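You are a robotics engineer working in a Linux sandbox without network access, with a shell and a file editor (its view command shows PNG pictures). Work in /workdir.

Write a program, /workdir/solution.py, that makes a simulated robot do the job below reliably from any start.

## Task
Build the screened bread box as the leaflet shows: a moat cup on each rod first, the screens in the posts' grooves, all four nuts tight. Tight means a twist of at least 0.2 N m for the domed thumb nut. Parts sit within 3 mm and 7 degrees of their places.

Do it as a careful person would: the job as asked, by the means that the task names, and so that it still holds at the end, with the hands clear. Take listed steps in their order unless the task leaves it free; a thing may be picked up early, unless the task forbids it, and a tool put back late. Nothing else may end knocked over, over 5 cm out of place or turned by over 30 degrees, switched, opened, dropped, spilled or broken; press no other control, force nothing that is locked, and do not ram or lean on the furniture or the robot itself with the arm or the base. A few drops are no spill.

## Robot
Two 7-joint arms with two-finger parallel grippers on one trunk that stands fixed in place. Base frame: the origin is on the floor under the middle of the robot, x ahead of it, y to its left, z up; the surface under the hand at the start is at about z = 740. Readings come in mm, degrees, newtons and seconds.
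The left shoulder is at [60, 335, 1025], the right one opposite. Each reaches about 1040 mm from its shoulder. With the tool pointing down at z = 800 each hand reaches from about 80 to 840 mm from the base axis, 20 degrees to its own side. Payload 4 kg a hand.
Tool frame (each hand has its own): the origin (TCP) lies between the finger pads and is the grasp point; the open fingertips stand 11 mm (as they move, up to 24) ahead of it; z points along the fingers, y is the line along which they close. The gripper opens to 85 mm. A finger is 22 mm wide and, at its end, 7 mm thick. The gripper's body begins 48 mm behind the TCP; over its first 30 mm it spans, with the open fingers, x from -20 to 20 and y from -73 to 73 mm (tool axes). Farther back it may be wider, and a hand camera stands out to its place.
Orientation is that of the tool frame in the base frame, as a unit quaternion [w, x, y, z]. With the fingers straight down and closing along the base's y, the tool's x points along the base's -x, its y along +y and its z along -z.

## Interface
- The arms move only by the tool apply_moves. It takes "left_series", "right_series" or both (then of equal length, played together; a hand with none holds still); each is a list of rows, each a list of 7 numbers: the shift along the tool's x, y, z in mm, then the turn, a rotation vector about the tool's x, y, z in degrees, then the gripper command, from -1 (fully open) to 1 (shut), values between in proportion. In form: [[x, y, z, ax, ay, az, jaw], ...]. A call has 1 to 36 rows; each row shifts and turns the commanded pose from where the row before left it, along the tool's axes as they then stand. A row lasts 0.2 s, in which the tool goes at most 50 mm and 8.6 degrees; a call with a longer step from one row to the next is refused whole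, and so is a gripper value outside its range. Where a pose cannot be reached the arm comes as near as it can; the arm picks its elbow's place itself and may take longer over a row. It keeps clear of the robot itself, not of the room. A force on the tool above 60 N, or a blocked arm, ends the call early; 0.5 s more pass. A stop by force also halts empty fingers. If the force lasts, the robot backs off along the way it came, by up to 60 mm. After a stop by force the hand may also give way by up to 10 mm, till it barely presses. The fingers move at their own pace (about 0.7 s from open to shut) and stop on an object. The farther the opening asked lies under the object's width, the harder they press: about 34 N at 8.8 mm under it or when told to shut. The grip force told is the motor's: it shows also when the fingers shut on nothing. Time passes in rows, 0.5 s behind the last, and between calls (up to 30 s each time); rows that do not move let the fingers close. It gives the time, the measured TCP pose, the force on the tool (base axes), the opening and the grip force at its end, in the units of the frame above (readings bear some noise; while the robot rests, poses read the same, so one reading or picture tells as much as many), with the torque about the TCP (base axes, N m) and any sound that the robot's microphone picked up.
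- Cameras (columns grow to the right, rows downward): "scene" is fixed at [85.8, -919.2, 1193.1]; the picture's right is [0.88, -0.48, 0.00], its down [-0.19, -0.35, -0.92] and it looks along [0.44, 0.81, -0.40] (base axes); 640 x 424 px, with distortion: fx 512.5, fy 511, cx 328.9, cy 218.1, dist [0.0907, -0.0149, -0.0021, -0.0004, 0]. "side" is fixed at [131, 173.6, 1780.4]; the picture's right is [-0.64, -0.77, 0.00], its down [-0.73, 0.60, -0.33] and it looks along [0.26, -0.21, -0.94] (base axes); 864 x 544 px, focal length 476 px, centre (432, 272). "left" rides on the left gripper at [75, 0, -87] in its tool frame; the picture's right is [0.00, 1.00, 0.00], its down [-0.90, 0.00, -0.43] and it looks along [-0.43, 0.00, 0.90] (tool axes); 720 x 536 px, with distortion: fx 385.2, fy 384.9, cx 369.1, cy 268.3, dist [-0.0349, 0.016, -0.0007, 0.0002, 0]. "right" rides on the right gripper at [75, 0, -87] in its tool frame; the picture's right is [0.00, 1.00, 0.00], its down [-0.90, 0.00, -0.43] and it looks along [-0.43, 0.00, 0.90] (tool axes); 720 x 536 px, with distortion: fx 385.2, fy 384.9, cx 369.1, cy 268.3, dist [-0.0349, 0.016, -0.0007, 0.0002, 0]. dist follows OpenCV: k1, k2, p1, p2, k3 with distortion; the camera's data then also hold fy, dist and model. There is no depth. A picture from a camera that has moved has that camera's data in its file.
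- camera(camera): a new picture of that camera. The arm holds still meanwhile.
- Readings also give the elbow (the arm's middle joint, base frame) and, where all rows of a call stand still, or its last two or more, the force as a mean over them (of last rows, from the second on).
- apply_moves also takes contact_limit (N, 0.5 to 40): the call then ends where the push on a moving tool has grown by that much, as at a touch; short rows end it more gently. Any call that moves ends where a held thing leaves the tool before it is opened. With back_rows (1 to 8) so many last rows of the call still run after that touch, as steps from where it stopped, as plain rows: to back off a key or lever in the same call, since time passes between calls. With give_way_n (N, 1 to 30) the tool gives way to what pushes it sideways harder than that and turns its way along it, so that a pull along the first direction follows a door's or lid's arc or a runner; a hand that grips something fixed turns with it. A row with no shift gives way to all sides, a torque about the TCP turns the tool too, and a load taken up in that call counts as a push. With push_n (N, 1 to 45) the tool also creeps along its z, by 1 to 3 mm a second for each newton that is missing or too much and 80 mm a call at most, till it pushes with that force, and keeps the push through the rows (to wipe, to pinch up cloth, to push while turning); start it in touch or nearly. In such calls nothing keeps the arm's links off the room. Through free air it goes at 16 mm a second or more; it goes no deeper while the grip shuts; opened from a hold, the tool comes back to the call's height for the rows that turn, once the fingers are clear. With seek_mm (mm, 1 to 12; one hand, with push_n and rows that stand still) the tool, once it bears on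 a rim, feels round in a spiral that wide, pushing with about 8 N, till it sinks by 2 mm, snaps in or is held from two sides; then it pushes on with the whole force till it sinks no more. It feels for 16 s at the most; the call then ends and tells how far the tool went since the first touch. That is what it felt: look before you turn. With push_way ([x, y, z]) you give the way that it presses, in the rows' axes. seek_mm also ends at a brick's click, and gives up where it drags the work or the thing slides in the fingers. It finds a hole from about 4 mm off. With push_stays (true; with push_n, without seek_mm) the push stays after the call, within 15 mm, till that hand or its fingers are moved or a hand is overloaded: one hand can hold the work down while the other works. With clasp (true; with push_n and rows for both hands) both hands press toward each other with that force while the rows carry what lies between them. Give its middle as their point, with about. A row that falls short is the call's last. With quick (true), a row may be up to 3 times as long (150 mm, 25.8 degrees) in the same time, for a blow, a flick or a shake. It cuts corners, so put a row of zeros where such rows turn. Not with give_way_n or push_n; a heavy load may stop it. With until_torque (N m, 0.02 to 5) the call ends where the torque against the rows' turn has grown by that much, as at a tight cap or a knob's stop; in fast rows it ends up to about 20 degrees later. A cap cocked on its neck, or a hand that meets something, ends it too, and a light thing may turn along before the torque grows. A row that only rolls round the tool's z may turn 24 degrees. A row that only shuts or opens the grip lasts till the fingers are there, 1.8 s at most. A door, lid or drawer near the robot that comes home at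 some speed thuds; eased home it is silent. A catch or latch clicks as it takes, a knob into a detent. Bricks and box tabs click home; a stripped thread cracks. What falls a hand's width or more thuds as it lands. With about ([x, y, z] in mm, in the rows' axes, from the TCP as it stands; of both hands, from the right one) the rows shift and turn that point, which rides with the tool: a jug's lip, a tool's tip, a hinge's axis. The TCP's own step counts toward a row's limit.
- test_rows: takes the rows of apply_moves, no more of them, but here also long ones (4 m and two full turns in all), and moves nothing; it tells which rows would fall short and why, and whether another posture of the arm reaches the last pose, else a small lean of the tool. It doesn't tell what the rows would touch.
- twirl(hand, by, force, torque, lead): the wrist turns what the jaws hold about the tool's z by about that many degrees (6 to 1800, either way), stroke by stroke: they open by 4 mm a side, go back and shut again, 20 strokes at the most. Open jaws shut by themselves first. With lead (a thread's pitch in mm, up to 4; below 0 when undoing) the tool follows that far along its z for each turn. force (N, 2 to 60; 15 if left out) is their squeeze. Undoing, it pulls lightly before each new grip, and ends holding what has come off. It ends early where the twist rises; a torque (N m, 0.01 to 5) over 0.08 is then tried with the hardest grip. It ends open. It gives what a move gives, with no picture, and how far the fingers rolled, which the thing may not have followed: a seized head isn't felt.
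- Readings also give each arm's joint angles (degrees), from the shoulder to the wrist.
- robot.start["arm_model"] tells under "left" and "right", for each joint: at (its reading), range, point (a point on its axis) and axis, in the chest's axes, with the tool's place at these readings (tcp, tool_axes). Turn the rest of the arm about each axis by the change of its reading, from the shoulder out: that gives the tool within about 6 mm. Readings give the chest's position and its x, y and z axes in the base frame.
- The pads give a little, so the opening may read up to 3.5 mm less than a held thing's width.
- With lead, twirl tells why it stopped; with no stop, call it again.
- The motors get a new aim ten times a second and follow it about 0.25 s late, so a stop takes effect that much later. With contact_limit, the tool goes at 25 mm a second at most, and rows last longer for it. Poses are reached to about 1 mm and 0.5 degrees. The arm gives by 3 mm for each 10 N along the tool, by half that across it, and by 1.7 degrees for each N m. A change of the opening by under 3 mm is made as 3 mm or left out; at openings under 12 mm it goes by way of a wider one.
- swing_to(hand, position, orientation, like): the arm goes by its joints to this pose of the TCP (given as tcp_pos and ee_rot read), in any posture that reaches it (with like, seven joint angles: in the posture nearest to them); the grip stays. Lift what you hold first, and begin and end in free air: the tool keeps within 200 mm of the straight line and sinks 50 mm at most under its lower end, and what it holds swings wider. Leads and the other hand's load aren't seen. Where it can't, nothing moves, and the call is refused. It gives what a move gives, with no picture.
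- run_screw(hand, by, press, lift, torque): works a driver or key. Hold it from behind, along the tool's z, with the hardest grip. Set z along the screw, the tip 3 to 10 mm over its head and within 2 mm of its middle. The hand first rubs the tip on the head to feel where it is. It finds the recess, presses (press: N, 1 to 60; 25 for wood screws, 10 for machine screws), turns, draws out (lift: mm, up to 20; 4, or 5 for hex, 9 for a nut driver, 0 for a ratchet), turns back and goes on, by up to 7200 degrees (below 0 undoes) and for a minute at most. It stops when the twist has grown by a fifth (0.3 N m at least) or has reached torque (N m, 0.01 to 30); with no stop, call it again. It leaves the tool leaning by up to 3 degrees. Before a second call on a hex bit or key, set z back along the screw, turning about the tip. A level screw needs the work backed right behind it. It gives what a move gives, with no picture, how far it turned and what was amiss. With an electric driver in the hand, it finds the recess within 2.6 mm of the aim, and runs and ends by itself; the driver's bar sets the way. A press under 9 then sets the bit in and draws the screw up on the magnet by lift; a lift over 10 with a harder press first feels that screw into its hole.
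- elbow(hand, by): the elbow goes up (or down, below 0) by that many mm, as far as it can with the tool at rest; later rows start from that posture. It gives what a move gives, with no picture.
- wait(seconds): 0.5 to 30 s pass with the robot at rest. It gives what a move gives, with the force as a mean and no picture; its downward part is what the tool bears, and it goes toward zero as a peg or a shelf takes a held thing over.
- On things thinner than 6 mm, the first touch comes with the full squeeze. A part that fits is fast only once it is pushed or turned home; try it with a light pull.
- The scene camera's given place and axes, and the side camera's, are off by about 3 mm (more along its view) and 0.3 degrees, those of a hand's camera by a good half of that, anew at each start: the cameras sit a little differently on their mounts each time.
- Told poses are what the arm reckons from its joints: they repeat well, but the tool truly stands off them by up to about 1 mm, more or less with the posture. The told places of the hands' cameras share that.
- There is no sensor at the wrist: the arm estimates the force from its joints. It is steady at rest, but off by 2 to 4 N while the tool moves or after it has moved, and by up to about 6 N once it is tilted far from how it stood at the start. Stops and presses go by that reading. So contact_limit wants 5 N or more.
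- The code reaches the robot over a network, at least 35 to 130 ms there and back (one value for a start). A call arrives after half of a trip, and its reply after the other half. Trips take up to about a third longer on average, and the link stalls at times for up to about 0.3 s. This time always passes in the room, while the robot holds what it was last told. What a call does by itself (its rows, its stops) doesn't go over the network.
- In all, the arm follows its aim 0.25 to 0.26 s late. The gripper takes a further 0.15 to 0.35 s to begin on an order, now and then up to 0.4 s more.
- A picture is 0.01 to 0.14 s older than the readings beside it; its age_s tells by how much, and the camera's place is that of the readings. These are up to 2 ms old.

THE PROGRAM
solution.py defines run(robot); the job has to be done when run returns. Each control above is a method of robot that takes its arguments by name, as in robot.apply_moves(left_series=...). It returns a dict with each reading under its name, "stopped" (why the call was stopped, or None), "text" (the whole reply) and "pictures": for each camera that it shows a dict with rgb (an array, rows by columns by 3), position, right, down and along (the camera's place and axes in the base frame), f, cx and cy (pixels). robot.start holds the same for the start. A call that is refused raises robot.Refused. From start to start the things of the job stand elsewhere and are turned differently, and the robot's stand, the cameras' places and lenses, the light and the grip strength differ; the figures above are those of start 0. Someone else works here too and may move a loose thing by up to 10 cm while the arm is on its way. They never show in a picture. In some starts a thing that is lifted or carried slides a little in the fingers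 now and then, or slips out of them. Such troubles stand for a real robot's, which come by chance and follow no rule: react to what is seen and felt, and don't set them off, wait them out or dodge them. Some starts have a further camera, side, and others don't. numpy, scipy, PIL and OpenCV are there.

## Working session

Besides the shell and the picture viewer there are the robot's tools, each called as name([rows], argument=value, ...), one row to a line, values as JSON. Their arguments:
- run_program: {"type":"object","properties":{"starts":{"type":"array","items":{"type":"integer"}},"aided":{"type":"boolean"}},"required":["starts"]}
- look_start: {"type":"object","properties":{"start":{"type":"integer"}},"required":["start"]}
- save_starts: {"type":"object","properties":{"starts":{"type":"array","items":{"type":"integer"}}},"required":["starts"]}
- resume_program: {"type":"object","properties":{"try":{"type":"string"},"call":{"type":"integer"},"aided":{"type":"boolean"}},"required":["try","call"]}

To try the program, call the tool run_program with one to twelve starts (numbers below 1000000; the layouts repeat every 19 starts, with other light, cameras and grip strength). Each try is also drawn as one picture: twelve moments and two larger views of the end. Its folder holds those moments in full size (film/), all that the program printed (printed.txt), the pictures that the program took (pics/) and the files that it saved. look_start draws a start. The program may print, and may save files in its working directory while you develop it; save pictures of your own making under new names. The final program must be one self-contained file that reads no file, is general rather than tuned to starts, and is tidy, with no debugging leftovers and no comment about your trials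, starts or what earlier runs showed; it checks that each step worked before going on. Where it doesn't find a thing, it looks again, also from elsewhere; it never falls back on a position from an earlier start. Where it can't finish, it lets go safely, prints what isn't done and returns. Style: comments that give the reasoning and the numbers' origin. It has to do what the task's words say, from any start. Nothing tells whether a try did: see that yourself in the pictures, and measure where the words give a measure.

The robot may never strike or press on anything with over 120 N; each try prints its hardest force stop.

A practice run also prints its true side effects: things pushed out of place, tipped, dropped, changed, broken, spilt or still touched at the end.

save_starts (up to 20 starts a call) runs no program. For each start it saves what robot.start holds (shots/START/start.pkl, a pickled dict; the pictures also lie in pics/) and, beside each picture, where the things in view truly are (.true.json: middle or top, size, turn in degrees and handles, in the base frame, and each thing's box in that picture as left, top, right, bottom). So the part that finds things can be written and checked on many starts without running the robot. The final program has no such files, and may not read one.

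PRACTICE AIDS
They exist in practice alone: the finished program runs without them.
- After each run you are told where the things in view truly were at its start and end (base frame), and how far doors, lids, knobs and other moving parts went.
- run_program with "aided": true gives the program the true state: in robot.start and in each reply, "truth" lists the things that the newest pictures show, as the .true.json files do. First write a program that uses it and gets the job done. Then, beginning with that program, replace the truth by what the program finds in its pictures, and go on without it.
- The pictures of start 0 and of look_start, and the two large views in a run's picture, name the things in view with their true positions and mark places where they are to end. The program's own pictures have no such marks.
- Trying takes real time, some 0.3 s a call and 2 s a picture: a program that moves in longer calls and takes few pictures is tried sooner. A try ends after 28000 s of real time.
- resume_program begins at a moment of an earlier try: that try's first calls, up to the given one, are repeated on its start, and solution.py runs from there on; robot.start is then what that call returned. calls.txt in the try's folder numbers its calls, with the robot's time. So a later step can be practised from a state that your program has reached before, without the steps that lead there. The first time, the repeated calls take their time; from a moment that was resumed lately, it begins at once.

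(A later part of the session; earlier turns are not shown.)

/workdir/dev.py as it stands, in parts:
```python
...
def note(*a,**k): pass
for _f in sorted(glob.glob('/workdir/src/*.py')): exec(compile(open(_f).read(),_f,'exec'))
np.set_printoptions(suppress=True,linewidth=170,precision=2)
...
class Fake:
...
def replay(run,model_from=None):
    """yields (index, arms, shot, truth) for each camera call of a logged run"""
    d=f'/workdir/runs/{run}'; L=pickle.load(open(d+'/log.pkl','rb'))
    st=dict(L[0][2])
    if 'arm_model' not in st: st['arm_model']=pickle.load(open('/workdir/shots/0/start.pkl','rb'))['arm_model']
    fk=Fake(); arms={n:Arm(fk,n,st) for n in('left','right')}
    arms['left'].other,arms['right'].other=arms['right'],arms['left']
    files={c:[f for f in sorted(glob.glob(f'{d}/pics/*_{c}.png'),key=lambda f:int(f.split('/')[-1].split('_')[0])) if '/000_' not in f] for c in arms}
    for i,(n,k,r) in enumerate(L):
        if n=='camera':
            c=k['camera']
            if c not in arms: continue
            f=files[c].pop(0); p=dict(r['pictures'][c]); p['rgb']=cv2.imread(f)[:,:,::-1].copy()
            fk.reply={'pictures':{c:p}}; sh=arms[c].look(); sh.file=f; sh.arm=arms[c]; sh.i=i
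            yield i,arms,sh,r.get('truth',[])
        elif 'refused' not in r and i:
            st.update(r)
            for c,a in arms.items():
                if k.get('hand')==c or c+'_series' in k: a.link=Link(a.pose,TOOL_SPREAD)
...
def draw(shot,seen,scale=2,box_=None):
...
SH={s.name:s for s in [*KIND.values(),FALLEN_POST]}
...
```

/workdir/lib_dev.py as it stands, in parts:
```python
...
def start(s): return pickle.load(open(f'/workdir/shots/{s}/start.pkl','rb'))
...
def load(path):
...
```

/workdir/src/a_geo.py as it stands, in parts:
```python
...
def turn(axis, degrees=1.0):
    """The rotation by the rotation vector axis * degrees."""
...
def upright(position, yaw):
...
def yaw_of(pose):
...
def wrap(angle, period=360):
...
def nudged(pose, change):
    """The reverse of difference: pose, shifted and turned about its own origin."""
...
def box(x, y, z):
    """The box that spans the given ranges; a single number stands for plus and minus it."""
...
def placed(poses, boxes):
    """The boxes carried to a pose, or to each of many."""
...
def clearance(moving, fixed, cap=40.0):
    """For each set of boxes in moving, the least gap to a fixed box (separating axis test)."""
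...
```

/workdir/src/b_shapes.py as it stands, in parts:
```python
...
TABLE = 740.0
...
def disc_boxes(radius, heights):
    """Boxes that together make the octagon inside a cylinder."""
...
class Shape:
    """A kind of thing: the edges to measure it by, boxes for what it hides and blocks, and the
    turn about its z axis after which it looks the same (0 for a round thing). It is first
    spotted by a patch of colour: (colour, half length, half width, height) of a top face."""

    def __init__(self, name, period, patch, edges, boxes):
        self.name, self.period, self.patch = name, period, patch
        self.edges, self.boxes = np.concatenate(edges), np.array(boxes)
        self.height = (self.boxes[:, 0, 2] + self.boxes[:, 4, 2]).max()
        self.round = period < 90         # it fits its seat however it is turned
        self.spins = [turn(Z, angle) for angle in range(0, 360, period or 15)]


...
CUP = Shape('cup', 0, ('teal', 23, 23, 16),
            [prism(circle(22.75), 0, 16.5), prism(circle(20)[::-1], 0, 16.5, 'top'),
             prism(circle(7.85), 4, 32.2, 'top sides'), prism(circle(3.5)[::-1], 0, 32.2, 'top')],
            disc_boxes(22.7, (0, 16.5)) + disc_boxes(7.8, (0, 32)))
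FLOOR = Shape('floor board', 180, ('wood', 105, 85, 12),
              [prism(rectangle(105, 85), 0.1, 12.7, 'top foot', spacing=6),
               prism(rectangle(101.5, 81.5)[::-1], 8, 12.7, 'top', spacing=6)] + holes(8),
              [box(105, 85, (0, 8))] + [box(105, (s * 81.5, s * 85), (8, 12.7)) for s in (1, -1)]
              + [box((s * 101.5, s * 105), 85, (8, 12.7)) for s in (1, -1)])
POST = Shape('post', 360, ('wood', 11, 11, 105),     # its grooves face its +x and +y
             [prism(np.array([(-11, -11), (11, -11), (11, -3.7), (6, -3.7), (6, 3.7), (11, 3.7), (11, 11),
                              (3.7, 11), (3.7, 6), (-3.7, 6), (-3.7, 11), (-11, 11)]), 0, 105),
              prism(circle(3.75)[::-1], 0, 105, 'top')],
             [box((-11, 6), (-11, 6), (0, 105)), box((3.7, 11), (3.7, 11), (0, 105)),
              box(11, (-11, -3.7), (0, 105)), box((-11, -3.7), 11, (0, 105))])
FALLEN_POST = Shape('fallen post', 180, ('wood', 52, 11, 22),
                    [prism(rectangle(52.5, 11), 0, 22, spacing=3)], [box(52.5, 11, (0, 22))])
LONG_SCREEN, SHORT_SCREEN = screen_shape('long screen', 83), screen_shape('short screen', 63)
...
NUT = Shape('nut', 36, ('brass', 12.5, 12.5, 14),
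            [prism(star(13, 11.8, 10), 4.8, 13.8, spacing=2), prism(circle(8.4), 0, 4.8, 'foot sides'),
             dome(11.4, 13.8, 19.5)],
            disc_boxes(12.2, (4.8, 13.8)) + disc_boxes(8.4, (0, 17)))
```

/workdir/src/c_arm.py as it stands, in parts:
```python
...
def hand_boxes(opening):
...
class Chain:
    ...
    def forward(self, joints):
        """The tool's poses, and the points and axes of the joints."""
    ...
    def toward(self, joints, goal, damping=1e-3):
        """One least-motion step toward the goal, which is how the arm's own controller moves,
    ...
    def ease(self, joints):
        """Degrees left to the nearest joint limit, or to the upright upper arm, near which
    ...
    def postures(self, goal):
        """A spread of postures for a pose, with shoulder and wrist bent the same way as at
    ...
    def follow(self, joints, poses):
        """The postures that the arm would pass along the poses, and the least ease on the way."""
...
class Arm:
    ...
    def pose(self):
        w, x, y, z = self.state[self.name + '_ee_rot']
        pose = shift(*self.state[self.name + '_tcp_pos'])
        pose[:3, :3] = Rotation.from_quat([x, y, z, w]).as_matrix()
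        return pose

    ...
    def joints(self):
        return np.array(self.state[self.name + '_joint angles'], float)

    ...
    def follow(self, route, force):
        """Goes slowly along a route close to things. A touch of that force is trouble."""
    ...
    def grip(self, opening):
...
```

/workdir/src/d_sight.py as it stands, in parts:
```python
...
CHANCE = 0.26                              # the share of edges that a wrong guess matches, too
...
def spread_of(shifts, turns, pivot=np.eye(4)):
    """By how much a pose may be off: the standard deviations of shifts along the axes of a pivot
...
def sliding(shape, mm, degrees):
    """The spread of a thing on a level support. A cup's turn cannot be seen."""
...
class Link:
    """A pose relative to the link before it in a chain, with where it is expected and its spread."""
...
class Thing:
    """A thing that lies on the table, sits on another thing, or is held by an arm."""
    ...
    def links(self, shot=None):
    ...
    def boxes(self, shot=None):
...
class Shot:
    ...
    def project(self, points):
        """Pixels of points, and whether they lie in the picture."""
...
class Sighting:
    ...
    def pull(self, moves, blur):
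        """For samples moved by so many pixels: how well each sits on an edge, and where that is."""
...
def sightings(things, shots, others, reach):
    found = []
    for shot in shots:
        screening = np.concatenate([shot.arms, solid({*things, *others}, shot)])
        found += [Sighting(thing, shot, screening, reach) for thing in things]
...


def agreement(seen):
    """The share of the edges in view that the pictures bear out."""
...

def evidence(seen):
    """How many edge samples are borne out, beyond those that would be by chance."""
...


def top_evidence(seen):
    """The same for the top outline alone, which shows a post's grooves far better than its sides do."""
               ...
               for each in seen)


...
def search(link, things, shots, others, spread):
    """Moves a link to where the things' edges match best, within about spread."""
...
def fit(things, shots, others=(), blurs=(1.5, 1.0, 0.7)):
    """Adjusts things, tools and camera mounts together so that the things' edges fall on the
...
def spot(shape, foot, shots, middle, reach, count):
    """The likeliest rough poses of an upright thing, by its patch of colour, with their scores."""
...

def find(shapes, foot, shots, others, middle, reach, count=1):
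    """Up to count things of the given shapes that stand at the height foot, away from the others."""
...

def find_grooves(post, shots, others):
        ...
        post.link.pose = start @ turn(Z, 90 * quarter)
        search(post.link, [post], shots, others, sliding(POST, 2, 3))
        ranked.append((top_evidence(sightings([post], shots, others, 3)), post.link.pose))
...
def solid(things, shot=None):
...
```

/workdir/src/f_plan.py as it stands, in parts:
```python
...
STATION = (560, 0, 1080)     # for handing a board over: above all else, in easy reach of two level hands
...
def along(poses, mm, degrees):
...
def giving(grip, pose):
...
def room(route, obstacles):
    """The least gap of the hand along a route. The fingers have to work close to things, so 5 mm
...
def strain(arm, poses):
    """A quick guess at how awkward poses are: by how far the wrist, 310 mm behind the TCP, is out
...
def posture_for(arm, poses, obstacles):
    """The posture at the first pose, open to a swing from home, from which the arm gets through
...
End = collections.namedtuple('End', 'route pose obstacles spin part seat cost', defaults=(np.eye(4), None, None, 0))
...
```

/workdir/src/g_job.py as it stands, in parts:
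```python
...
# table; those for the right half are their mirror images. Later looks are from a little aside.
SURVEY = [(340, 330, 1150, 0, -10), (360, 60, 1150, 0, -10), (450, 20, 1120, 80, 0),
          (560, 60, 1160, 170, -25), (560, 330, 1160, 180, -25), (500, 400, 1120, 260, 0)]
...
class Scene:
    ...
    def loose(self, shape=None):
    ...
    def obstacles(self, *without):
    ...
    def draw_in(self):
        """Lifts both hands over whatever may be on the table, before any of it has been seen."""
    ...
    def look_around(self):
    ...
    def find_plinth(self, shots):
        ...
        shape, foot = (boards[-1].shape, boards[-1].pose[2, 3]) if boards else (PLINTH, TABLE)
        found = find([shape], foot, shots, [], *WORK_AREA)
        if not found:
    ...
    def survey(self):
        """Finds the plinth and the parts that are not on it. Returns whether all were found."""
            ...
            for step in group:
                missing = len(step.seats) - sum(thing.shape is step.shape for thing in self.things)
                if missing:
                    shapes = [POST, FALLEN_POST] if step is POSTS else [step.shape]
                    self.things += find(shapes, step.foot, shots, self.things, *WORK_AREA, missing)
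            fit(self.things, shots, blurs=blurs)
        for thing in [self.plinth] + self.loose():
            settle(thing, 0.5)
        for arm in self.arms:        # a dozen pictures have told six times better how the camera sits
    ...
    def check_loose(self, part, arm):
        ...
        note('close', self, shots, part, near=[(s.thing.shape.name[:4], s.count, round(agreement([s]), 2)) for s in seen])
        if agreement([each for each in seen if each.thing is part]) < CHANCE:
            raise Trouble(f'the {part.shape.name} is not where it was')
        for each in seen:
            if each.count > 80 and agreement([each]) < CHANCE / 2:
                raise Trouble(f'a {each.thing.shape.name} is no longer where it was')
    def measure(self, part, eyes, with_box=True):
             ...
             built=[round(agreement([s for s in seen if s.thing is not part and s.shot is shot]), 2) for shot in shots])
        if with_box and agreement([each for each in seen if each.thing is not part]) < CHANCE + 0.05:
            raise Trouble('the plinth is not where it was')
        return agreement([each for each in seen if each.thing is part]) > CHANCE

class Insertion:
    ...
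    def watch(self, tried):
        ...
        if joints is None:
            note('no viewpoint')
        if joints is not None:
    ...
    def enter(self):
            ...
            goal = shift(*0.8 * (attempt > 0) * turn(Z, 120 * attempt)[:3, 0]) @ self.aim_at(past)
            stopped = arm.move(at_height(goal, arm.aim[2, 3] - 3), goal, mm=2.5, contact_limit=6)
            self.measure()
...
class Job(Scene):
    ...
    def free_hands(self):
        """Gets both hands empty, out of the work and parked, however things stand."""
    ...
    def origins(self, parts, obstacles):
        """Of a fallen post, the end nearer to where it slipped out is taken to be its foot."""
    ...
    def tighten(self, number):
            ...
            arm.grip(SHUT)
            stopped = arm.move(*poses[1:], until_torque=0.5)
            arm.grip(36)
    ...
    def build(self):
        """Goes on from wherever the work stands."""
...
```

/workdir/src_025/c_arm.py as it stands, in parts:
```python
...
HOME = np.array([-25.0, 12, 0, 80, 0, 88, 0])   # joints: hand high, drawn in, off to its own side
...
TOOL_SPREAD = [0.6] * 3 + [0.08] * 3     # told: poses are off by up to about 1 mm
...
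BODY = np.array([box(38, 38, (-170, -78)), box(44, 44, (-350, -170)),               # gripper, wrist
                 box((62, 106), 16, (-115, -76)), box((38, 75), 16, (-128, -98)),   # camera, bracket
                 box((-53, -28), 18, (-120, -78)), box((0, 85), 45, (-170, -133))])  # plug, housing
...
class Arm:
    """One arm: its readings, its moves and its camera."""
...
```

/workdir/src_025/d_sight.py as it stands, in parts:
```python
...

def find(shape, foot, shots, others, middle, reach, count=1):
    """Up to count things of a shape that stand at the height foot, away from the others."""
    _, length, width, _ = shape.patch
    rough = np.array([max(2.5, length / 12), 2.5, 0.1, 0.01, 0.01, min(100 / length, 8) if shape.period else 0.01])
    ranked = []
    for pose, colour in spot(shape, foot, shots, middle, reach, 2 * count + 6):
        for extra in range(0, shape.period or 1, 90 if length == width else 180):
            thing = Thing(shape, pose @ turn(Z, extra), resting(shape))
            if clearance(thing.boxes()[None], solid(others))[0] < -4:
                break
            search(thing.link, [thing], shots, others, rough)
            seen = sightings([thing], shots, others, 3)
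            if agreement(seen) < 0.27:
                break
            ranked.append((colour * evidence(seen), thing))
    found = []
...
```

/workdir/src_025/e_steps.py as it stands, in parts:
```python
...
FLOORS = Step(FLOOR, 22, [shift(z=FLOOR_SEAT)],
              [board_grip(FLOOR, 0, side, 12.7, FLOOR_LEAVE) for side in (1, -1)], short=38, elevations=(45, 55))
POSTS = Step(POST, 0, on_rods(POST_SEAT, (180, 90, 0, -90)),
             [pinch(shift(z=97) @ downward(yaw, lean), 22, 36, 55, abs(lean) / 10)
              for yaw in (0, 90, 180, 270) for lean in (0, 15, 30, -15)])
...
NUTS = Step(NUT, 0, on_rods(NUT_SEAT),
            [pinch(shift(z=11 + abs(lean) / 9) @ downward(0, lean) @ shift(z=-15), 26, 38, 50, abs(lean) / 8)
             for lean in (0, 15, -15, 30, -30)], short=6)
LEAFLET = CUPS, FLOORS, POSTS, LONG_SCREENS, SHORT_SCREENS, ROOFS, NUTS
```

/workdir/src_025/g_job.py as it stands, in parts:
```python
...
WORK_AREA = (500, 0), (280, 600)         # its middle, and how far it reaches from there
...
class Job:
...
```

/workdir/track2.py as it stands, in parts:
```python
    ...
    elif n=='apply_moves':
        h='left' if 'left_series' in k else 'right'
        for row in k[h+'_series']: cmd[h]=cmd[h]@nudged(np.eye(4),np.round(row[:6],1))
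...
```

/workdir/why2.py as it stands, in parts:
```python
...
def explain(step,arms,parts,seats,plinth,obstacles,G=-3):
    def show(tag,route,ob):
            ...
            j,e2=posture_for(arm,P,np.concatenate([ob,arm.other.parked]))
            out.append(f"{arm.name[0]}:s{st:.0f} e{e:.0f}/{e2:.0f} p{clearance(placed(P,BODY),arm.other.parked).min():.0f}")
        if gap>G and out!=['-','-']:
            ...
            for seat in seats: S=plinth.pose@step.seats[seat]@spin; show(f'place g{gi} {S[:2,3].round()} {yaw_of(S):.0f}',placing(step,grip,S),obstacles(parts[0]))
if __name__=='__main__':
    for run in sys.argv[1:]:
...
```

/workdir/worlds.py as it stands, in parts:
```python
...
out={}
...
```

```bash
cd /workdir && cat > cand.py <<'E'
from dev import *
import dev
for run in sys.argv[1:]:
    R=[]
    for r in replay(run):
        R.append(r)
        if len(R)==12: break
    arms=R[0][1]; shots=[r[2] for r in R]
    fk=Fake(); fk.start=pickle.load(open('shots/0/start.pkl','rb')); job=Job(fk); job.arms=[arms['left'],arms['right']]
    job.look_around=lambda:shots; job.survey()
    for sh in POST,FALLEN_POST,NUT,CUP:
        oth=[t for t in job.things if t.shape not in((POST,FALLEN_POST) if sh in(POST,FALLEN_POST) else (sh,))]
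        F=find([sh],TABLE,shots,oth,*WORK_AREA,7 if sh is not FALLEN_POST else 3)
        print(run,sh.name,[(*t.pose[:2,3].round().astype(int).tolist(),round(float(agreement(s:=sightings([t],shots,oth,3))),2),round(evidence(s))) for t in F],flush=True)
E
(OMP_NUM_THREADS=1 python3 cand.py 018_start30 018_start20 019_start31 019_start37 > o1.txt 2>&1 &
OMP_NUM_THREADS=1 python3 cand.py 018_start28 019_start34 018_start24 025_start2 > o2.txt 2>&1; wait); cat o1.txt o2.txt
```

```text
018_start30 post [(315, -121, 0.67, 304), (352, -184, 0.67, 270), (356, -272, 0.64, 263), (367, -384, 0.69, 159), (326, 214, 0.31, 15)]
018_start30 fallen post [(378, 272, 0.5, 83), (611, 224, 0.57, 20), (459, 327, 0.38, 9)]
018_start30 nut [(302, 51, 0.53, 84), (604, 13, 0.44, 87), (249, 43, 0.46, 37), (247, -75, 0.37, 11), (222, 292, 0.32, 1), (233, 253, 0.38, 0)]
018_start30 cup [(313, -32, 0.71, 385), (291, -267, 0.72, 269), (273, -195, 0.72, 232), (285, -338, 0.7, 188)]
018_start20 post [(390, -279, 0.64, 261), (368, -345, 0.57, 185), (269, -174, 0.46, 78), (390, -507, 0.69, 59)]
018_start20 fallen post [(387, 194, 0.3, 19), (442, 244, 0.39, 15), (309, -600, 0.36, 10)]
018_start20 nut [(326, 1, 0.48, 105), (316, -101, 0.45, 55), (266, -27, 0.44, 47), (265, 50, 0.42, 37), (240, 176, 0.6, 3), (219, 191, 0.52, 2), (222, 228, 0.41, 1)]
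018_start20 cup [(279, -257, 0.67, 234), (266, -343, 0.69, 150), (304, -418, 0.7, 146), (279, -526, 0.66, 61)]
019_start31 post [(567, -232, 0.63, 380), (570, -300, 0.62, 296), (591, -387, 0.67, 266), (576, -153, 0.65, 273)]
019_start31 fallen post [(560, 274, 0.35, 20), (645, 207, 0.44, 19)]
019_start31 nut [(504, -9, 0.51, 130), (519, 97, 0.44, 65), (463, 108, 0.42, 52), (443, 155, 0.38, 37)]
019_start31 cup [(507, -97, 0.73, 456), (509, -313, 0.73, 371), (494, -186, 0.74, 412), (498, -397, 0.72, 293)]
019_start37 post [(357, -206, 0.7, 281), (320, -306, 0.72, 205), (360, -262, 0.6, 192), (347, -413, 0.8, 166)]
019_start37 fallen post [(480, 295, 0.6, 43), (405, 262, 0.34, 24), (314, -557, 0.37, 11)]
019_start37 nut [(275, 31, 0.55, 86), (281, -145, 0.6, 84), (288, 164, 0.48, 45), (293, 373, 0.45, 23), (266, 242, 0.33, 1)]
019_start37 cup [(283, -216, 0.75, 301), (288, -377, 0.8, 185), (268, -290, 0.78, 165), (265, -499, 0.81, 100)]
018_start28 post [(403, -185, 0.7, 395), (412, -247, 0.59, 251), (428, -297, 0.63, 249), (407, -410, 0.73, 199)]
018_start28 fallen post [(441, 275, 0.42, 48), (522, 367, 0.38, 13), (527, 250, 0.32, 9)]
018_start28 nut [(369, 46, 0.56, 105), (377, -31, 0.47, 82), (406, 158, 0.55, 79), (355, 112, 0.37, 31), (313, 291, 0.34, 3)]
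018_start28 cup [(338, -201, 0.77, 383), (354, -290, 0.78, 344), (331, -132, 0.78, 379), (323, -383, 0.74, 224)]
019_start34 post [(313, -84, 0.73, 368), (380, -178, 0.73, 323), (370, -292, 0.72, 304), (352, -382, 0.72, 157)]
019_start34 fallen post [(405, 310, 0.3, 11), (478, 252, 0.39, 9)]
019_start34 nut [(355, 118, 0.55, 81), (282, 127, 0.5, 52), (264, -39, 0.48, 46), (270, 187, 0.29, 5), (241, 344, 0.26, 0)]
019_start34 cup [(312, -232, 0.79, 338), (313, -312, 0.8, 248), (363, -457, 0.79, 241), (265, -149, 0.79, 178)]
018_start24 post [(338, -127, 0.61, 252), (368, -237, 0.63, 256), (352, -289, 0.53, 150), (292, -325, 0.73, 122)]
018_start24 fallen post [(386, 337, 0.42, 39), (599, 342, 0.82, 41), (592, 224, 0.28, 3)]
018_start24 nut [(405, 178, 0.52, 83), (314, 46, 0.45, 65), (275, -23, 0.45, 60), (272, 149, 0.45, 40), (261, 372, 0.57, 1), (224, 370, 0.36, 1), (253, 299, 0.27, 0)]
018_start24 cup [(277, -106, 0.73, 271), (281, -267, 0.65, 208), (306, -190, 0.67, 212), (353, -430, 0.65, 195)]
025_start2 post [(419, -191, 0.64, 333), (413, -233, 0.54, 253), (434, -310, 0.6, 210), (399, -356, 0.74, 222)]
025_start2 fallen post [(388, 300, 0.28, 4), (618, 156, 0.32, 3)]
025_start2 nut [(323, -14, 0.55, 127), (390, 9, 0.51, 108), (381, 71, 0.49, 76), (341, 155, 0.36, 30)]
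025_start2 cup [(355, -196, 0.75, 364), (320, -106, 0.75, 333), (331, -298, 0.79, 288), (339, -426, 0.73, 220)]
```

```bash
cd /workdir && cat > weak.py <<'E'
from dev import *
rows=[]
for run,xy in (('018_start30',(247,-75)),('019_start34',(270,187)),('019_start37',(293,373)),('025_start2',(341,155))):
    R=[]
    for r in replay(run):
        R.append(r)
        if len(R)==12: break
    arms=R[0][1]; shots=[r[2] for r in R]
    fk=Fake(); fk.start=pickle.load(open('shots/0/start.pkl','rb')); job=Job(fk); job.arms=[arms['left'],arms['right']]
    job.look_around=lambda:shots; job.survey()
    nut=min(job.loose(NUT),key=lambda t:np.linalg.norm(t.pose[:2,3]-xy)); seen=sightings([nut],shots,job.things,3); row=[]
    for s in seen[:7]:
        c=s.shot.project(nut.pose[:3,3]+8*Z)[0]; im=draw(s.shot,[s],4); im=cv2.copyMakeBorder(im,100,100,100,100,0)
        x,y=(c*4).astype(int)+100; row.append(im[y-100:y+100,x-100:x+100])
    row+=[np.zeros((200,200,3),np.uint8)]*(7-len(row)); rows.append(np.hstack(row)); print(run,nut.pose[:3,3],agreement(seen),evidence(seen))
cv2.imwrite('v1.png',np.vstack(rows))
E
python3 weak.py
```

```text
Traceback (most recent call last):
  File "/workdir/weak.py", line 15, in <module>
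    row+=[np.zeros((200,200,3),np.uint8)]*(7-len(row)); rows.append(np.hstack(row)); print(run,nut.pose[:3,3],agreement(seen),evidence(seen))
                                                                    ~~~~~~~~~^^^^^
ValueError: all the input array dimensions except for the concatenation axis must match exactly, but along dimension 0, the array at index 0 has size 0 and the array at index 1 has size 200
```

View /workdir/v1.png

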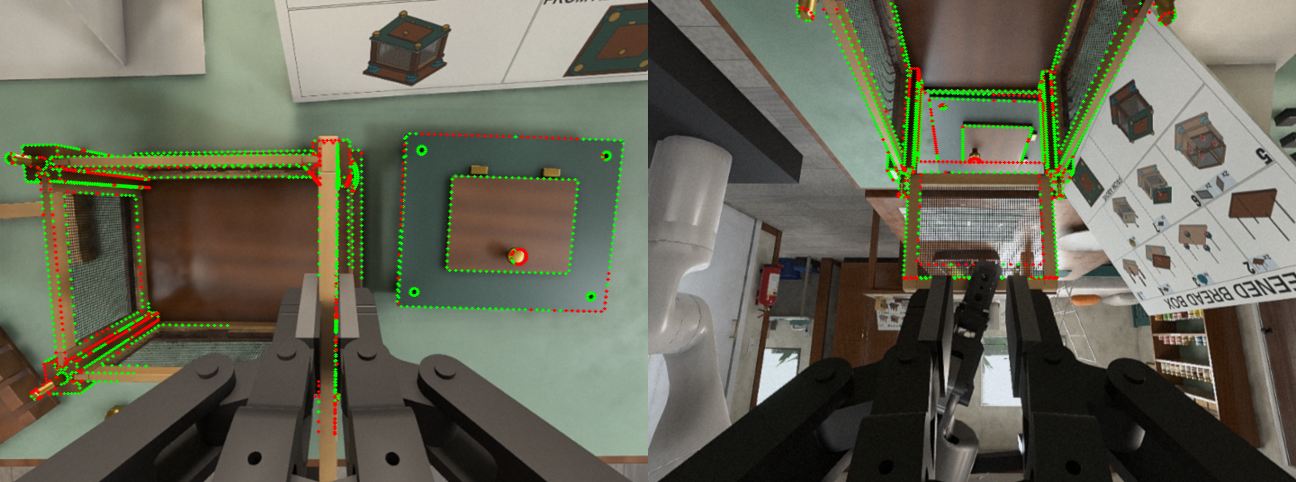

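```bash
cd /workdir && sed -i 's/im=cv2.copyMakeBorder(im,100,100,100,100,0)/im=cv2.copyMakeBorder(im,300,300,300,300,0)/; s/astype(int)+100/astype(int)+300/' weak.py && python3 weak.py
```

```text
018_start30 [247.09 -74.34 740.06] 0.42755035273025205 16.93852517695319
019_start34 [269.42 186.43 740.15] 0.2926503843081575 5.940312356687832
019_start37 [292.93 373.58 740.13] 0.5368182917691975 34.42830886603731
025_start2 [340.73 155.38 740.22] 0.5323825983256858 84.43179495672202
```

View /workdir/v1.png

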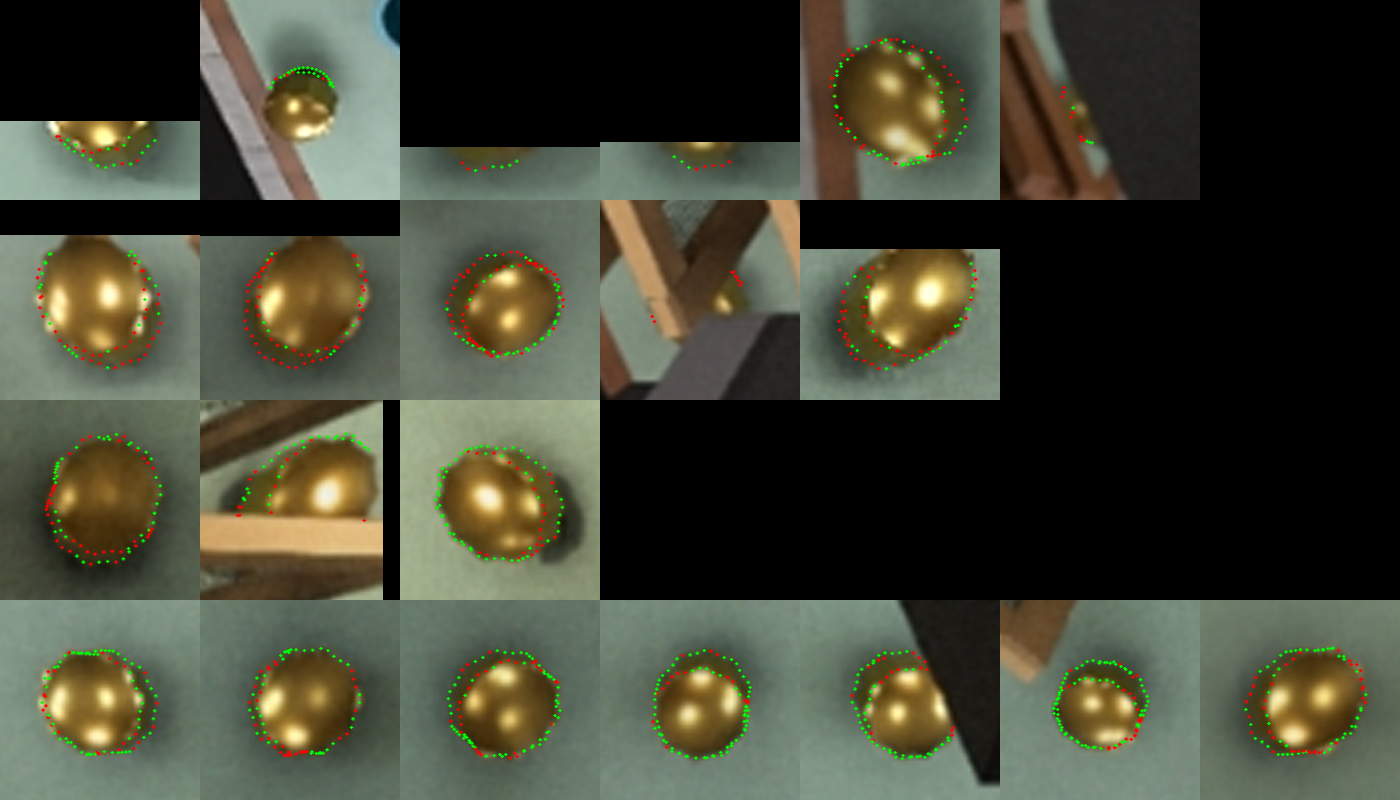

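```bash
cd /workdir && cat > ed.py <<'E'
def sub(f,a,b,n=1):
    f='/workdir/src/'+f if '.py' in f and '/' not in f else f
    s=open(f).read(); assert s.count(a)==n,(f,a,s.count(a)); open(f,'w').write(s.replace(a,b))
def between(f,a,b,new):
    f='/workdir/src/'+f; s=open(f).read(); i=s.index(a); j=s.index(b,i+1) if b else len(s); open(f,'w').write(s[:i]+new+s[j:])
E
python3 - <<'E'
from ed import *
f='b_shapes.py'
sub(f,'''(colour, half length, half width, height) of a top face."""

    def __init__(self, name, period, patch, edges, boxes):
        self.name, self.period, self.patch = name, period, patch
''','''(colour, half length, half width, height) of a top face.
    chance is the share of its edges that a wrong guess may match; right ones match twice that."""

    def __init__(self, name, period, patch, edges, boxes, chance=0.27):
        self.name, self.period, self.patch, self.chance = name, period, patch, chance
''')
sub(f,"box((-11, -3.7), 11, (0, 105))])","box((-11, -3.7), 11, (0, 105))], chance=0.33)")
sub(f,"[box(52.5, 11, (0, 22))])","[box(52.5, 11, (0, 22))], chance=0.33)")
sub(f,"disc_boxes(8.4, (0, 17)))","disc_boxes(8.4, (0, 17)), chance=0.17)")
f='d_sight.py'
s=open('src/'+f).read(); import re
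s=re.sub(r"CHANCE = .*\n","",s); open('src/'+f,'w').write(s)
between(f,"def evidence(seen):","def top_evidence",'''def evidence(seen, thing=None):
    """How many edge samples, of all or of one thing, are borne out beyond chance. A few don't count."""
    return sum(each.share @ (each.pull(np.zeros(1), 1.0)[0] - each.thing.shape.chance)
               for each in seen if thing in (None, each.thing)) - 3


''')
between(f,"def find(shapes","    found = []\n    for _, thing",'''def find(shape, foot, shots, others, middle, reach, count=1):
    """Up to count things of a shape that stand at the height foot, away from the others."""
    _, length, width, _ = shape.patch
    rough, ranked = spread_of((max(2.5, length / 12), 2.5, 0.1), (0.01, 0.01, min(100 / length, 8))), []
    for pose, colour in spot(shape, foot, shots, middle, reach, 2 * count + 6) if count else []:
        for extra in range(0, shape.period or 1, 90 if length == width else 180):
            thing = Thing(shape, pose @ turn(Z, extra), rough)
            if clearance(thing.boxes()[None], solid(others))[0] < -4:
                break
            search(thing.link, [thing], shots, others, rough)
            found = evidence(sightings([thing], shots, others, 3))
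            if found < 0:
                break
            ranked.append((colour * found, thing))
''')
f='g_job.py'
sub(f,"find([shape], foot","find(shape, foot")
between(f,"                missing = len(step.seats) - sum","            fit(self.things",'''                shapes = [POST, FALLEN_POST] if step is POSTS else [step.shape]
                for shape in shapes:
                    missing = len(step.seats) - sum(thing.shape in shapes for thing in self.things)
                    self.things += find(shape, step.foot, shots, self.things, *WORK_AREA, missing)
''')
sub(f,"if agreement([each for each in seen if each.thing is part]) < CHANCE:","if evidence(seen, part) < 0:")
sub(f,"agreement([each]) < CHANCE / 2","agreement([each]) < each.thing.shape.chance / 2")
sub(f,"if with_box and agreement([each for each in seen if each.thing is not part]) < CHANCE + 0.05:","if with_box and evidence([each for each in seen if each.thing is not part]) < 0:")
sub(f,"return agreement([each for each in seen if each.thing is part]) > CHANCE","return evidence(seen, part) > 0")
E
cat > mock.py <<'E'
"""kinematic mock: perfect vision, no contacts; reports planning failures, joint limits and near misses"""
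import dev
from dev import *
VERB=os.environ.get('V')
W={**pickle.load(open('w1.pkl','rb')),**pickle.load(open('w2.pkl','rb'))}
if os.path.exists('w3.pkl'): W.update(pickle.load(open('w3.pkl','rb')))
def load_world(job,n):
    T,F=W[n]; job.things=[Thing(SH[k],p,sliding(SH[k],1,1)) for k,p in T]; job.plinth=job.things[0]; job.fixtures=dict(F)
class Mock:
    class Refused(Exception): pass
    def __init__(s,n):
        from lib_dev import start
        s.start=start(n%19); s.st=dict(s.start); s.time=0; s.job=None; s.warn=[]; s.what=''; s.part=None
        s.A={k:Arm(None,k,s.st) for k in('left','right')}; s.cmd={k:a.pose for k,a in s.A.items()}
        for k,a in s.A.items(): s.set(k,a.joints); s.cmd[k]=a.pose
        s.start=dict(s.st); s.n=0
    def set(s,k,q):
        P=s.A[k].chain.forward(q[None])[0][0]; x,y,z,w=Rotation.from_matrix(P[:3,:3]).as_quat()
        s.st.update({k+'_joint angles':q.tolist(),k+'_tcp_pos':P[:3,3].tolist(),k+'_ee_rot':[w,x,y,z]})
    def reply(s,stopped=None): return dict(s.st,stopped=stopped)
    def check(s,k,Q,kind):
        j=s.job
        if j is None or j.plinth is None: return
        a=[a for a in j.arms if a.name==k][0]; Q=np.array(Q); P=a.chain.forward(Q)[0]
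        ob=np.concatenate([*j.fixtures.values(),solid(t for t in j.things if t.carrier is not a and (t is not s.part or kind=='swing'))])
        H=placed(P,hand_boxes(s.st[k+'_width']))
        g=min(clearance(H[:,4:],ob).min(),clearance(a.chain.links(Q),ob).min())
        o=min(clearance(H,a.other.boxes()).min(),clearance(a.chain.links(Q),a.other.boxes()).min())
        e=a.chain.ease(Q).min()
        if g<(8 if kind=='swing' else 1.5) or o<10 or e<2: s.warn.append(f'[{s.what} {k[0]} {kind} gap{g:.0f} arm{o:.0f} ease{e:.0f}]')
    def apply_moves(s,**kw):
        k='left' if 'left_series' in kw else 'right'; rows=kw[k+'_series']; a=s.A[k]; q=a.joints[None]; Q=[]
        assert 0<len(rows)<=36
        for r in rows:
            assert np.linalg.norm(r[:3])<=50 and np.linalg.norm(r[3:6])<=8.6 and abs(r[6])<=1,r
            s.cmd[k]=s.cmd[k]@nudged(np.eye(4),np.array(r[:6]))
            for _ in range(4): q,m=a.chain.toward(q,s.cmd[k]); q=np.clip(q,*a.chain.range.T)
            Q.append(q[0]); s.time+=max(.2,np.linalg.norm(r[:3])/25*('contact_limit' in kw))
        w=(1-rows[-1][6])*42.5
        s.st[k+'_width']=max(w,s.thick) if w<1 else w
        s.set(k,q[0]); s.time+=.7; s.check(k,Q,'move')
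        if 'until_torque' in kw:
            s.n+=1
            if s.n%20==0: return s.reply('torque line')
        return s.reply()
    def swing_to(s,hand,position,orientation,like):
        q0=s.A[hand].joints; s.check(hand,np.linspace(q0,like,30),'swing')
        s.set(hand,np.array(like)); s.cmd[hand]=s.A[hand].pose; s.time+=7; return s.reply()
def play_(n):
    r=Mock(n); job=Job(r); r.job=job; r.thick=0; out=[]; t0=time.process_time()
    def note(tag,*a,**k):
        if VERB: print(tag,k)
        if tag=='way':
            r.what=f"{k['what'][:5]}{k.get('seat','')}"; out.append(f"{r.what}:{k['arm'][0]}{k.get('worth',k.get('grip'))}")
        if tag=='no viewpoint': out.append('(blind)')
    dev.note=note
    def survey():
        job.look_around()
        if job.plinth is None: load_world(job,n)
        return True
    job.survey=survey; job.check_loose=lambda *a:True
    def measure(part,eyes,**k):
        r.time+=.3*len(eyes); return True
    job.measure=measure
    for a in job.arms: a.look=lambda:None
    take=job.take
    def take_(leg,*a): r.thick=leg.grip.width; r.part=leg.origin.part; return take(leg,*a)
    job.take=take_
    tighten=job.tighten
    def tighten_(k): r.part=job.seated[NUTS][k]; r.thick=25; tighten(k)
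    job.tighten=tighten_
    job.draw_in(); job.free_hands(); job.survey()
    for _ in range(20):
        try: job.build(); break
        except Trouble as t:
            out.append(f'!!{t}'); todo=[s for s in LEAFLET if len(job.seated[s])<len(s.seats)]
            if todo:
                step=todo[0]; parts=[p for p in job.things if p.shape is step.shape and p not in job.seated[step].values()]
                seat=[k for k in range(len(step.seats)) if k not in job.seated[step]][0]
                p=parts[0] if parts else Thing(step.shape,np.eye(4),np.eye(6))
                out.append(str(p.pose[:2,3].round()))
                p.carrier=job.plinth; p.link=Link(step.seats[seat],np.eye(6)); job.seated[step][seat]=p
            else: job.tight.add([k for k in (0,2,1,3) if k not in job.tight][0])
            for a in job.arms: r.set(a.name,HOME); r.cmd[a.name]=r.A[a.name].pose; a.state.update(r.st); a.aim=a.pose; a.link=Link(a.pose,TOOL_SPREAD)
    job.free_hands()
    short=[o for o in out if not o.startswith(('cup','post','long','short','nut')) or 'None' in o] if not os.environ.get('A') else out
    print(n,f't={r.time:.0f} cpu={time.process_time()-t0:.0f}',*short,*dict.fromkeys(r.warn),flush=True)
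if __name__=='__main__':
    for n in map(int,sys.argv[1:]): play_(n)
E
cat > par.sh <<'E'
#!/bin/sh
# par.sh script "args 1" "args 2"
export OMP_NUM_THREADS=1 OPENBLAS_NUM_THREADS=1
python3 $1 $2 > o1.txt 2>&1 &
python3 $1 $3 > o2.txt 2>&1
wait; cat o1.txt o2.txt
E
sh par.sh worlds.py "w1.pkl 025_start0 018_start20 018_start21 018_start22 019_start23 018_start24 018_start25 018_start26 018_start27" "w2.pkl 018_start28 018_start29 018_start30 019_start31 019_start33 019_start34 019_start35 019_start36 019_start37" | sed 's/nut:.*//' | cut -c1-140
```

```text
025_start0 0 True 34s plint:1 floor:1 roof:1 long :1,1 short:1,1 post:1,1,2,1 cup:1,2,2,2 
018_start20 1 True 34s plint:1 floor:0 roof:0 long :0,0 short:1,1 post:1,0,1/90,4/16 cup:0,0,0,1 
018_start21 2 True 36s plint:1 floor:1 roof:1 long :1,1 short:1,1 post:1,1,0,0 cup:0,1,1,1 
018_start22 3 True 36s plint:1 floor:2 roof:1 long :2,1 short:1,1 post:1,1,1,1 cup:1,1,1,1 
019_start23 4 True 38s plint:0 floor:0 roof:1 long :1,1 short:1,0 post:1,1,0,1 cup:1,0,1,0 
018_start24 5 True 35s plint:1 floor:1 roof:1 long :1,0 short:1,1 post:1,1,1,0 cup:1,1,1,1 
018_start25 6 True 30s plint:1 floor:0 roof:1 long :1,1 short:1,1 post:1,0,1,0 cup:0,0,0,1 
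018_start26 7 True 31s plint:1 floor:2 roof:1 long :1,2 short:1,1 post:1,1,1,0 cup:0,0,1,1 
018_start27 8 True 34s plint:1 floor:1 roof:1 long :1,1 short:1,0 post:1,1,1,1 cup:1,0,0,1 
018_start28 9 True 37s plint:1 floor:1 roof:0 long :1,2 short:1,2 post:1,1,1,1 cup:1,1,1,1 
018_start29 10 True 37s plint:2 floor:2 roof:1 long :2,2 short:2,2 post:1,2,1,1 cup:1,2,2,1 
018_start30 11 True 38s plint:1 floor:2 roof:0 long :2,2 short:1,1 post:1,1,1 falle:99 cup:1,1,1,0 
019_start31 12 True 37s plint:1 floor:2 roof:1 long :1,1 short:3,2 post:1,1,1,1 cup:1,1,1,1 
019_start33 14 True 37s plint:0 floor:1 roof:1 long :2,1 short:1,1 post:0,0,1,0 cup:1,1,0,0 
019_start34 15 True 33s plint:1 floor:1 roof:2 long :1,2 short:2,3 post:1,1,1,1 cup:2,2,1,2 
019_start35 16 True 32s plint:1 floor:1 roof:0 long :1,1 short:1,0 post:1,1,1,0 cup:0,0,0,0 
019_start36 17 True 33s plint:1 floor:2 roof:1 long :0,2 short:1,1 post:1,1,0,0 cup:0,1,1,1 
019_start37 18 True 32s plint:1 floor:1 roof:1 long :2,2 short:2,1 post:1,1,0,1 cup:1,1,1,1 
```

```bash
cd /workdir && A=1 sh par.sh mock.py "0" "4"
```

```text
0 t=1963 cpu=53 cup0:l-7 cup3:r-11 cup2:l-9 cup1:r-21 floor0:l-11 post3:r-7 post1:l-11 post0:l-17 post2:r-22 long 0:r-13 long 1:r-16 short0:r-14 short1:r-11 roof0:r-23 nut0:l-5 nut3:r-6 nut2:l-8 nut1:r-12 strok0:r0 strok2:l0 strok1:r0 strok3:l0
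4 t=1829 cpu=64 cup2:l-1 cup0:l-6 cup3:l-9 cup1:r-9 !!there is no way for a floor board to its seat [644. 240.] post1:r-7 post0:r-9 post2:l-13 post3:r-23 long 1:l-15 long 0:l-21 short0:l-15 short1:r-12 !!there is no way for a roof to its seat [ 622. -239.] nut1:l-2 nut0:r-3 nut3:r-6 nut2:l-7 strok0:r0 strok2:l4 strok1:l0 strok3:r2
```

```bash
cd /workdir && python3 - <<'E'
from ed import *
sub('d_sight.py',"2 * count + 6) if count","2 * count + 12) if count")
sub('d_sight.py',"sliding(POST, 2, 3))","sliding(POST, 2, 6))")
sub('g_job.py',"(340, 330, 1150, 0, -10), (360, 60, 1150, 0, -10)","(340, 330, 1150, 0, -18), (360, 60, 1150, 0, -18)")
E
cat > why.py <<'E'
"""why.py step layouts: explains the planner's options for one step with the earlier steps built"""
from mock import *
def setup(n,step):
    r=Mock(n)
    for k in r.A: r.set(k,HOME)
    r.start=dict(r.st); job=Job(r); load_world(job,n)
    for st in LEAFLET[:LEAFLET.index(step)]:
        for k,(p,seat) in enumerate(zip(job.loose(st.shape),st.seats)): p.carrier=job.plinth; p.link=Link(seat,np.eye(6)); job.seated[st][k]=p
    return job
def explain(arms,grips,ends,tag,G=-3):
    for gi,grip in enumerate(grips):
        for end in ends:
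            route=end.route(grip,end.pose); ob=end.obstacles
            P=[p for p,_ in route]; gap=room(route,ob); out=[]
            for arm in arms:
                st=strain(arm,P)
                if st>40: out.append('-'); continue
                J=arm.chain.postures(P[0]); e=arm.chain.follow(J,along(P,40,8))[1].max() if len(J) else -99
                j,e2=posture_for(arm,P,np.concatenate([ob,arm.other.parked]))
                out.append(f"{arm.name[0]}:s{st:.0f} e{e:.0f}/{e2:.0f} p{clearance(placed(P,BODY),arm.other.parked).min():.0f}")
            if gap>G and set(out)!={'-'}:
                k=int(np.argmin([room(route,np.array([ob[0],b])) for b in ob[1:]]))+1
                H=end.pose@grip.hold
                print('  ',tag,f'g{gi} {end.pose[:2,3].round()} yaw{yaw_of(end.pose):.0f} dir{np.degrees(np.arctan2(H[1,2],H[0,2])):.0f} cam{H[:2,0].round(1)} gap {gap:.0f}',*out,ob[k][0].round() if gap<5 else '')
if __name__=='__main__':
  step=getattr(dev,sys.argv[1]); G=float(os.environ.get('G',-3)); sel=eval(os.environ.get('GR','slice(None)'))
  for n in map(int,sys.argv[2:]):
    job=setup(n,step); parts=job.loose(step.shape); print('layout',n,job.plinth.pose[:2,3],round(yaw_of(job.plinth.pose)))
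    ob=job.obstacles(parts[0])
    explain(job.arms,step.grips[sel],job.origins(parts,job.obstacles),'take',G)
    explain(job.arms,step.grips[sel],[End(functools.partial(placing,short=step.short),job.plinth.pose@s@spin,ob) for s in step.seats for spin in step.shape.spins],'place',G)
    if os.environ.get('ST'): explain(job.arms,step.grips[sel],[End(giving,upright(STATION,y),ob) for y in range(0,360,45)],'give',G)
E
GR='slice(0,None,3)' ST=1 G=-20 python3 why.py FLOORS 4
```

```text
layout 4 [616.2   -0.23] 178
   take g0 [644. 240.] yaw87 dir87 cam[-1.   0.1] gap -11 l:s36 e-99/-inf p40 r:s0 e20/20 p40 [616.  -0. 748.]
   take g0 [644. 240.] yaw-93 dir-93 cam[ 1.  -0.1] gap 7 l:s12 e14/14 p40 - 
   take g1 [644. 240.] yaw87 dir87 cam[ 1.  -0.1] gap -13 l:s36 e-99/-inf p40 r:s0 e45/31 p40 [709.  66. 838.]
   take g1 [644. 240.] yaw-93 dir-93 cam[-1.   0.1] gap 7 l:s12 e12/12 p40 - 
   place g0 [616.  -0.] yaw-2 dir-2 cam[0. 1.] gap 12 l:s12 e18/-inf p40 r:s8 e24/-inf p40 
   place g1 [616.  -0.] yaw-2 dir-2 cam[-0. -1.] gap 12 l:s12 e18/-inf p40 r:s8 e24/-inf p40 
   place g2 [616.  -0.] yaw178 dir-92 cam[ 1. -0.] gap 9 l:s0 e41/41 p40 - 
   place g2 [616.  -0.] yaw-2 dir88 cam[-1.  0.] gap -15 - r:s0 e32/-inf p40 [ 562. -397.  793.]
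   place g3 [616.  -0.] yaw178 dir-92 cam[-1.  0.] gap 9 l:s0 e27/27 p40 - 
   place g3 [616.  -0.] yaw-2 dir88 cam[ 1. -0.] gap -15 - r:s0 e44/-inf p40 [ 562. -397.  793.]
   give g0 [560.   0.] yaw0 dir0 cam[0. 1.] gap 0 l:s13 e18/-inf p40 r:s13 e18/-inf p40 [ -50.    0. 1400.]
   give g0 [560.   0.] yaw45 dir45 cam[-0.7  0.7] gap 20 l:s25 e15/-inf p9 r:s39 e-99/-inf p40 
   give g0 [560.   0.] yaw90 dir90 cam[-1.  0.] gap 20 - r:s0 e35/32 p40 
   give g0 [560.   0.] yaw-90 dir-90 cam[ 1. -0.] gap 20 l:s0 e53/46 p40 - 
   give g0 [560.   0.] yaw-45 dir-45 cam[0.7 0.7] gap 20 l:s39 e-99/-inf p40 r:s25 e19/-inf p9 
   give g1 [560.   0.] yaw0 dir0 cam[ 0. -1.] gap 0 l:s13 e18/-inf p40 r:s13 e18/-inf p40 [ -50.    0. 1400.]
   give g1 [560.   0.] yaw45 dir45 cam[ 0.7 -0.7] gap 20 l:s25 e19/-inf p9 r:s39 e-99/-inf p40 
   give g1 [560.   0.] yaw90 dir90 cam[ 1. -0.] gap 20 - r:s0 e53/46 p40 
   give g1 [560.   0.] yaw-90 dir-90 cam[-1.  0.] gap 20 l:s0 e35/32 p40 - 
   give g1 [560.   0.] yaw-45 dir-45 cam[-0.7 -0.7] gap 20 l:s39 e-99/-inf p40 r:s25 e15/-inf p9 
   give g2 [560.   0.] yaw0 dir90 cam[-1.  0.] gap 20 - r:s0 e37/30 p40 
   give g2 [560.   0.] yaw45 dir135 cam[-0.7 -0.7] gap 20 - r:s38 e-99/-inf p40 
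   give g2 [560.   0.] yaw135 dir-135 cam[ 0.7 -0.7] gap 20 l:s38 e-99/-inf p40 - 
   give g2 [560.   0.] yaw180 dir-90 cam[ 1. -0.] gap 20 l:s0 e53/49 p40 - 
   give g2 [560.   0.] yaw-135 dir-45 cam[0.7 0.7] gap 20 l:s37 e-99/-inf p40 r:s22 e23/-inf p23 
   give g2 [560.   0.] yaw-90 dir-0 cam[0. 1.] gap 12 l:s12 e18/-inf p40 r:s12 e18/-inf p40 
   give g2 [560.   0.] yaw-45 dir45 cam[-0.7  0.7] gap 20 l:s22 e17/-inf p23 r:s37 e-99/-inf p40 
   give g3 [560.   0.] yaw0 dir90 cam[ 1. -0.] gap 20 - r:s0 e53/49 p40 
   give g3 [560.   0.] yaw45 dir135 cam[0.7 0.7] gap 20 - r:s38 e-99/-inf p40 
   give g3 [560.   0.] yaw135 dir-135 cam[-0.7  0.7] gap 20 l:s38 e-99/-inf p40 - 
   give g3 [560.   0.] yaw180 dir-90 cam[-1.  0.] gap 20 l:s0 e37/30 p40 - 
   give g3 [560.   0.] yaw-135 dir-45 cam[-0.7 -0.7] gap 20 l:s37 e-99/-inf p40 r:s22 e17/-inf p23 
   give g3 [560.   0.] yaw-90 dir-0 cam[-0. -1.] gap 12 l:s12 e18/-inf p40 r:s12 e18/-inf p40 
   give g3 [560.   0.] yaw-45 dir45 cam[ 0.7 -0.7] gap 20 l:s22 e23/-inf p23 r:s37 e-99/-inf p40 
```

```bash
cd /workdir && cat > stn.py <<'E'
from why import *
job=setup(4,FLOORS); part=job.loose(FLOOR)[0]; ob=job.obstacles(part); L,R=job.arms
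def ok(arm,pose,d):
    out=[]
    for gi in 0,3,6,9:
        for spin in FLOOR.spins:
            g=FLOORS.grips[gi]; H=pose@spin@g.hold
            if abs(wrap(np.degrees(np.arctan2(H[1,2],H[0,2]))-d))>5: continue
            P=[p for p,_ in giving(g,pose@spin)]
            out.append(f'{strain(arm,P):.0f}/{posture_for(arm,P,np.concatenate([ob,arm.other.parked]))[1]:.0f}')
    return out
for x,y,z in (640,0,1080),(700,0,1080),(760,0,1080),(700,0,1140),(640,0,1200):
    for dl in -45,-60,-30:
        p=upright((x,y,z),dl); print(x,y,z,dl,'L short',ok(L,p,dl),'R long',ok(R,p,dl+90))
for x in 560,640,700:
    p=upright((x,0,1080),0); print(x,'opposite',ok(L,p,-90),ok(R,p,90))
E
python3 stn.py
```

```text
640 0 1080 -45 L short ['26/3', '26/3'] R long ['24/5', '24/5']
640 0 1080 -60 L short ['9/22', '9/22'] R long ['31/-inf', '31/-inf']
640 0 1080 -30 L short ['34/-inf', '34/-inf'] R long ['7/23', '7/23']
700 0 1080 -45 L short ['17/13', '17/13'] R long ['14/16', '14/16']
700 0 1080 -60 L short ['0/33', '0/33'] R long ['22/4', '22/4']
700 0 1080 -30 L short ['26/3', '26/-inf'] R long ['0/34', '0/35']
760 0 1080 -45 L short ['7/24', '7/24'] R long ['4/27', '4/27']
760 0 1080 -60 L short ['0/45', '0/30'] R long ['13/10', '13/10']
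760 0 1080 -30 L short ['17/10', '17/10'] R long ['0/31', '0/47']
700 0 1140 -45 L short ['14/17', '14/17'] R long ['11/19', '11/19']
700 0 1140 -60 L short ['0/36', '0/36'] R long ['19/10', '19/10']
700 0 1140 -30 L short ['22/7', '22/7'] R long ['0/37', '0/37']
640 0 1200 -45 L short ['18/12', '18/12'] R long ['15/14', '15/14']
640 0 1200 -60 L short ['2/30', '2/30'] R long ['21/8', '21/8']
640 0 1200 -30 L short ['24/5', '24/5'] R long ['1/31', '1/31']
560 opposite ['0/49', '0/30'] ['0/30', '0/49']
640 opposite ['0/43', '0/29'] ['0/29', '0/43']
700 opposite ['0/34', '0/22'] ['0/22', '0/35']
```

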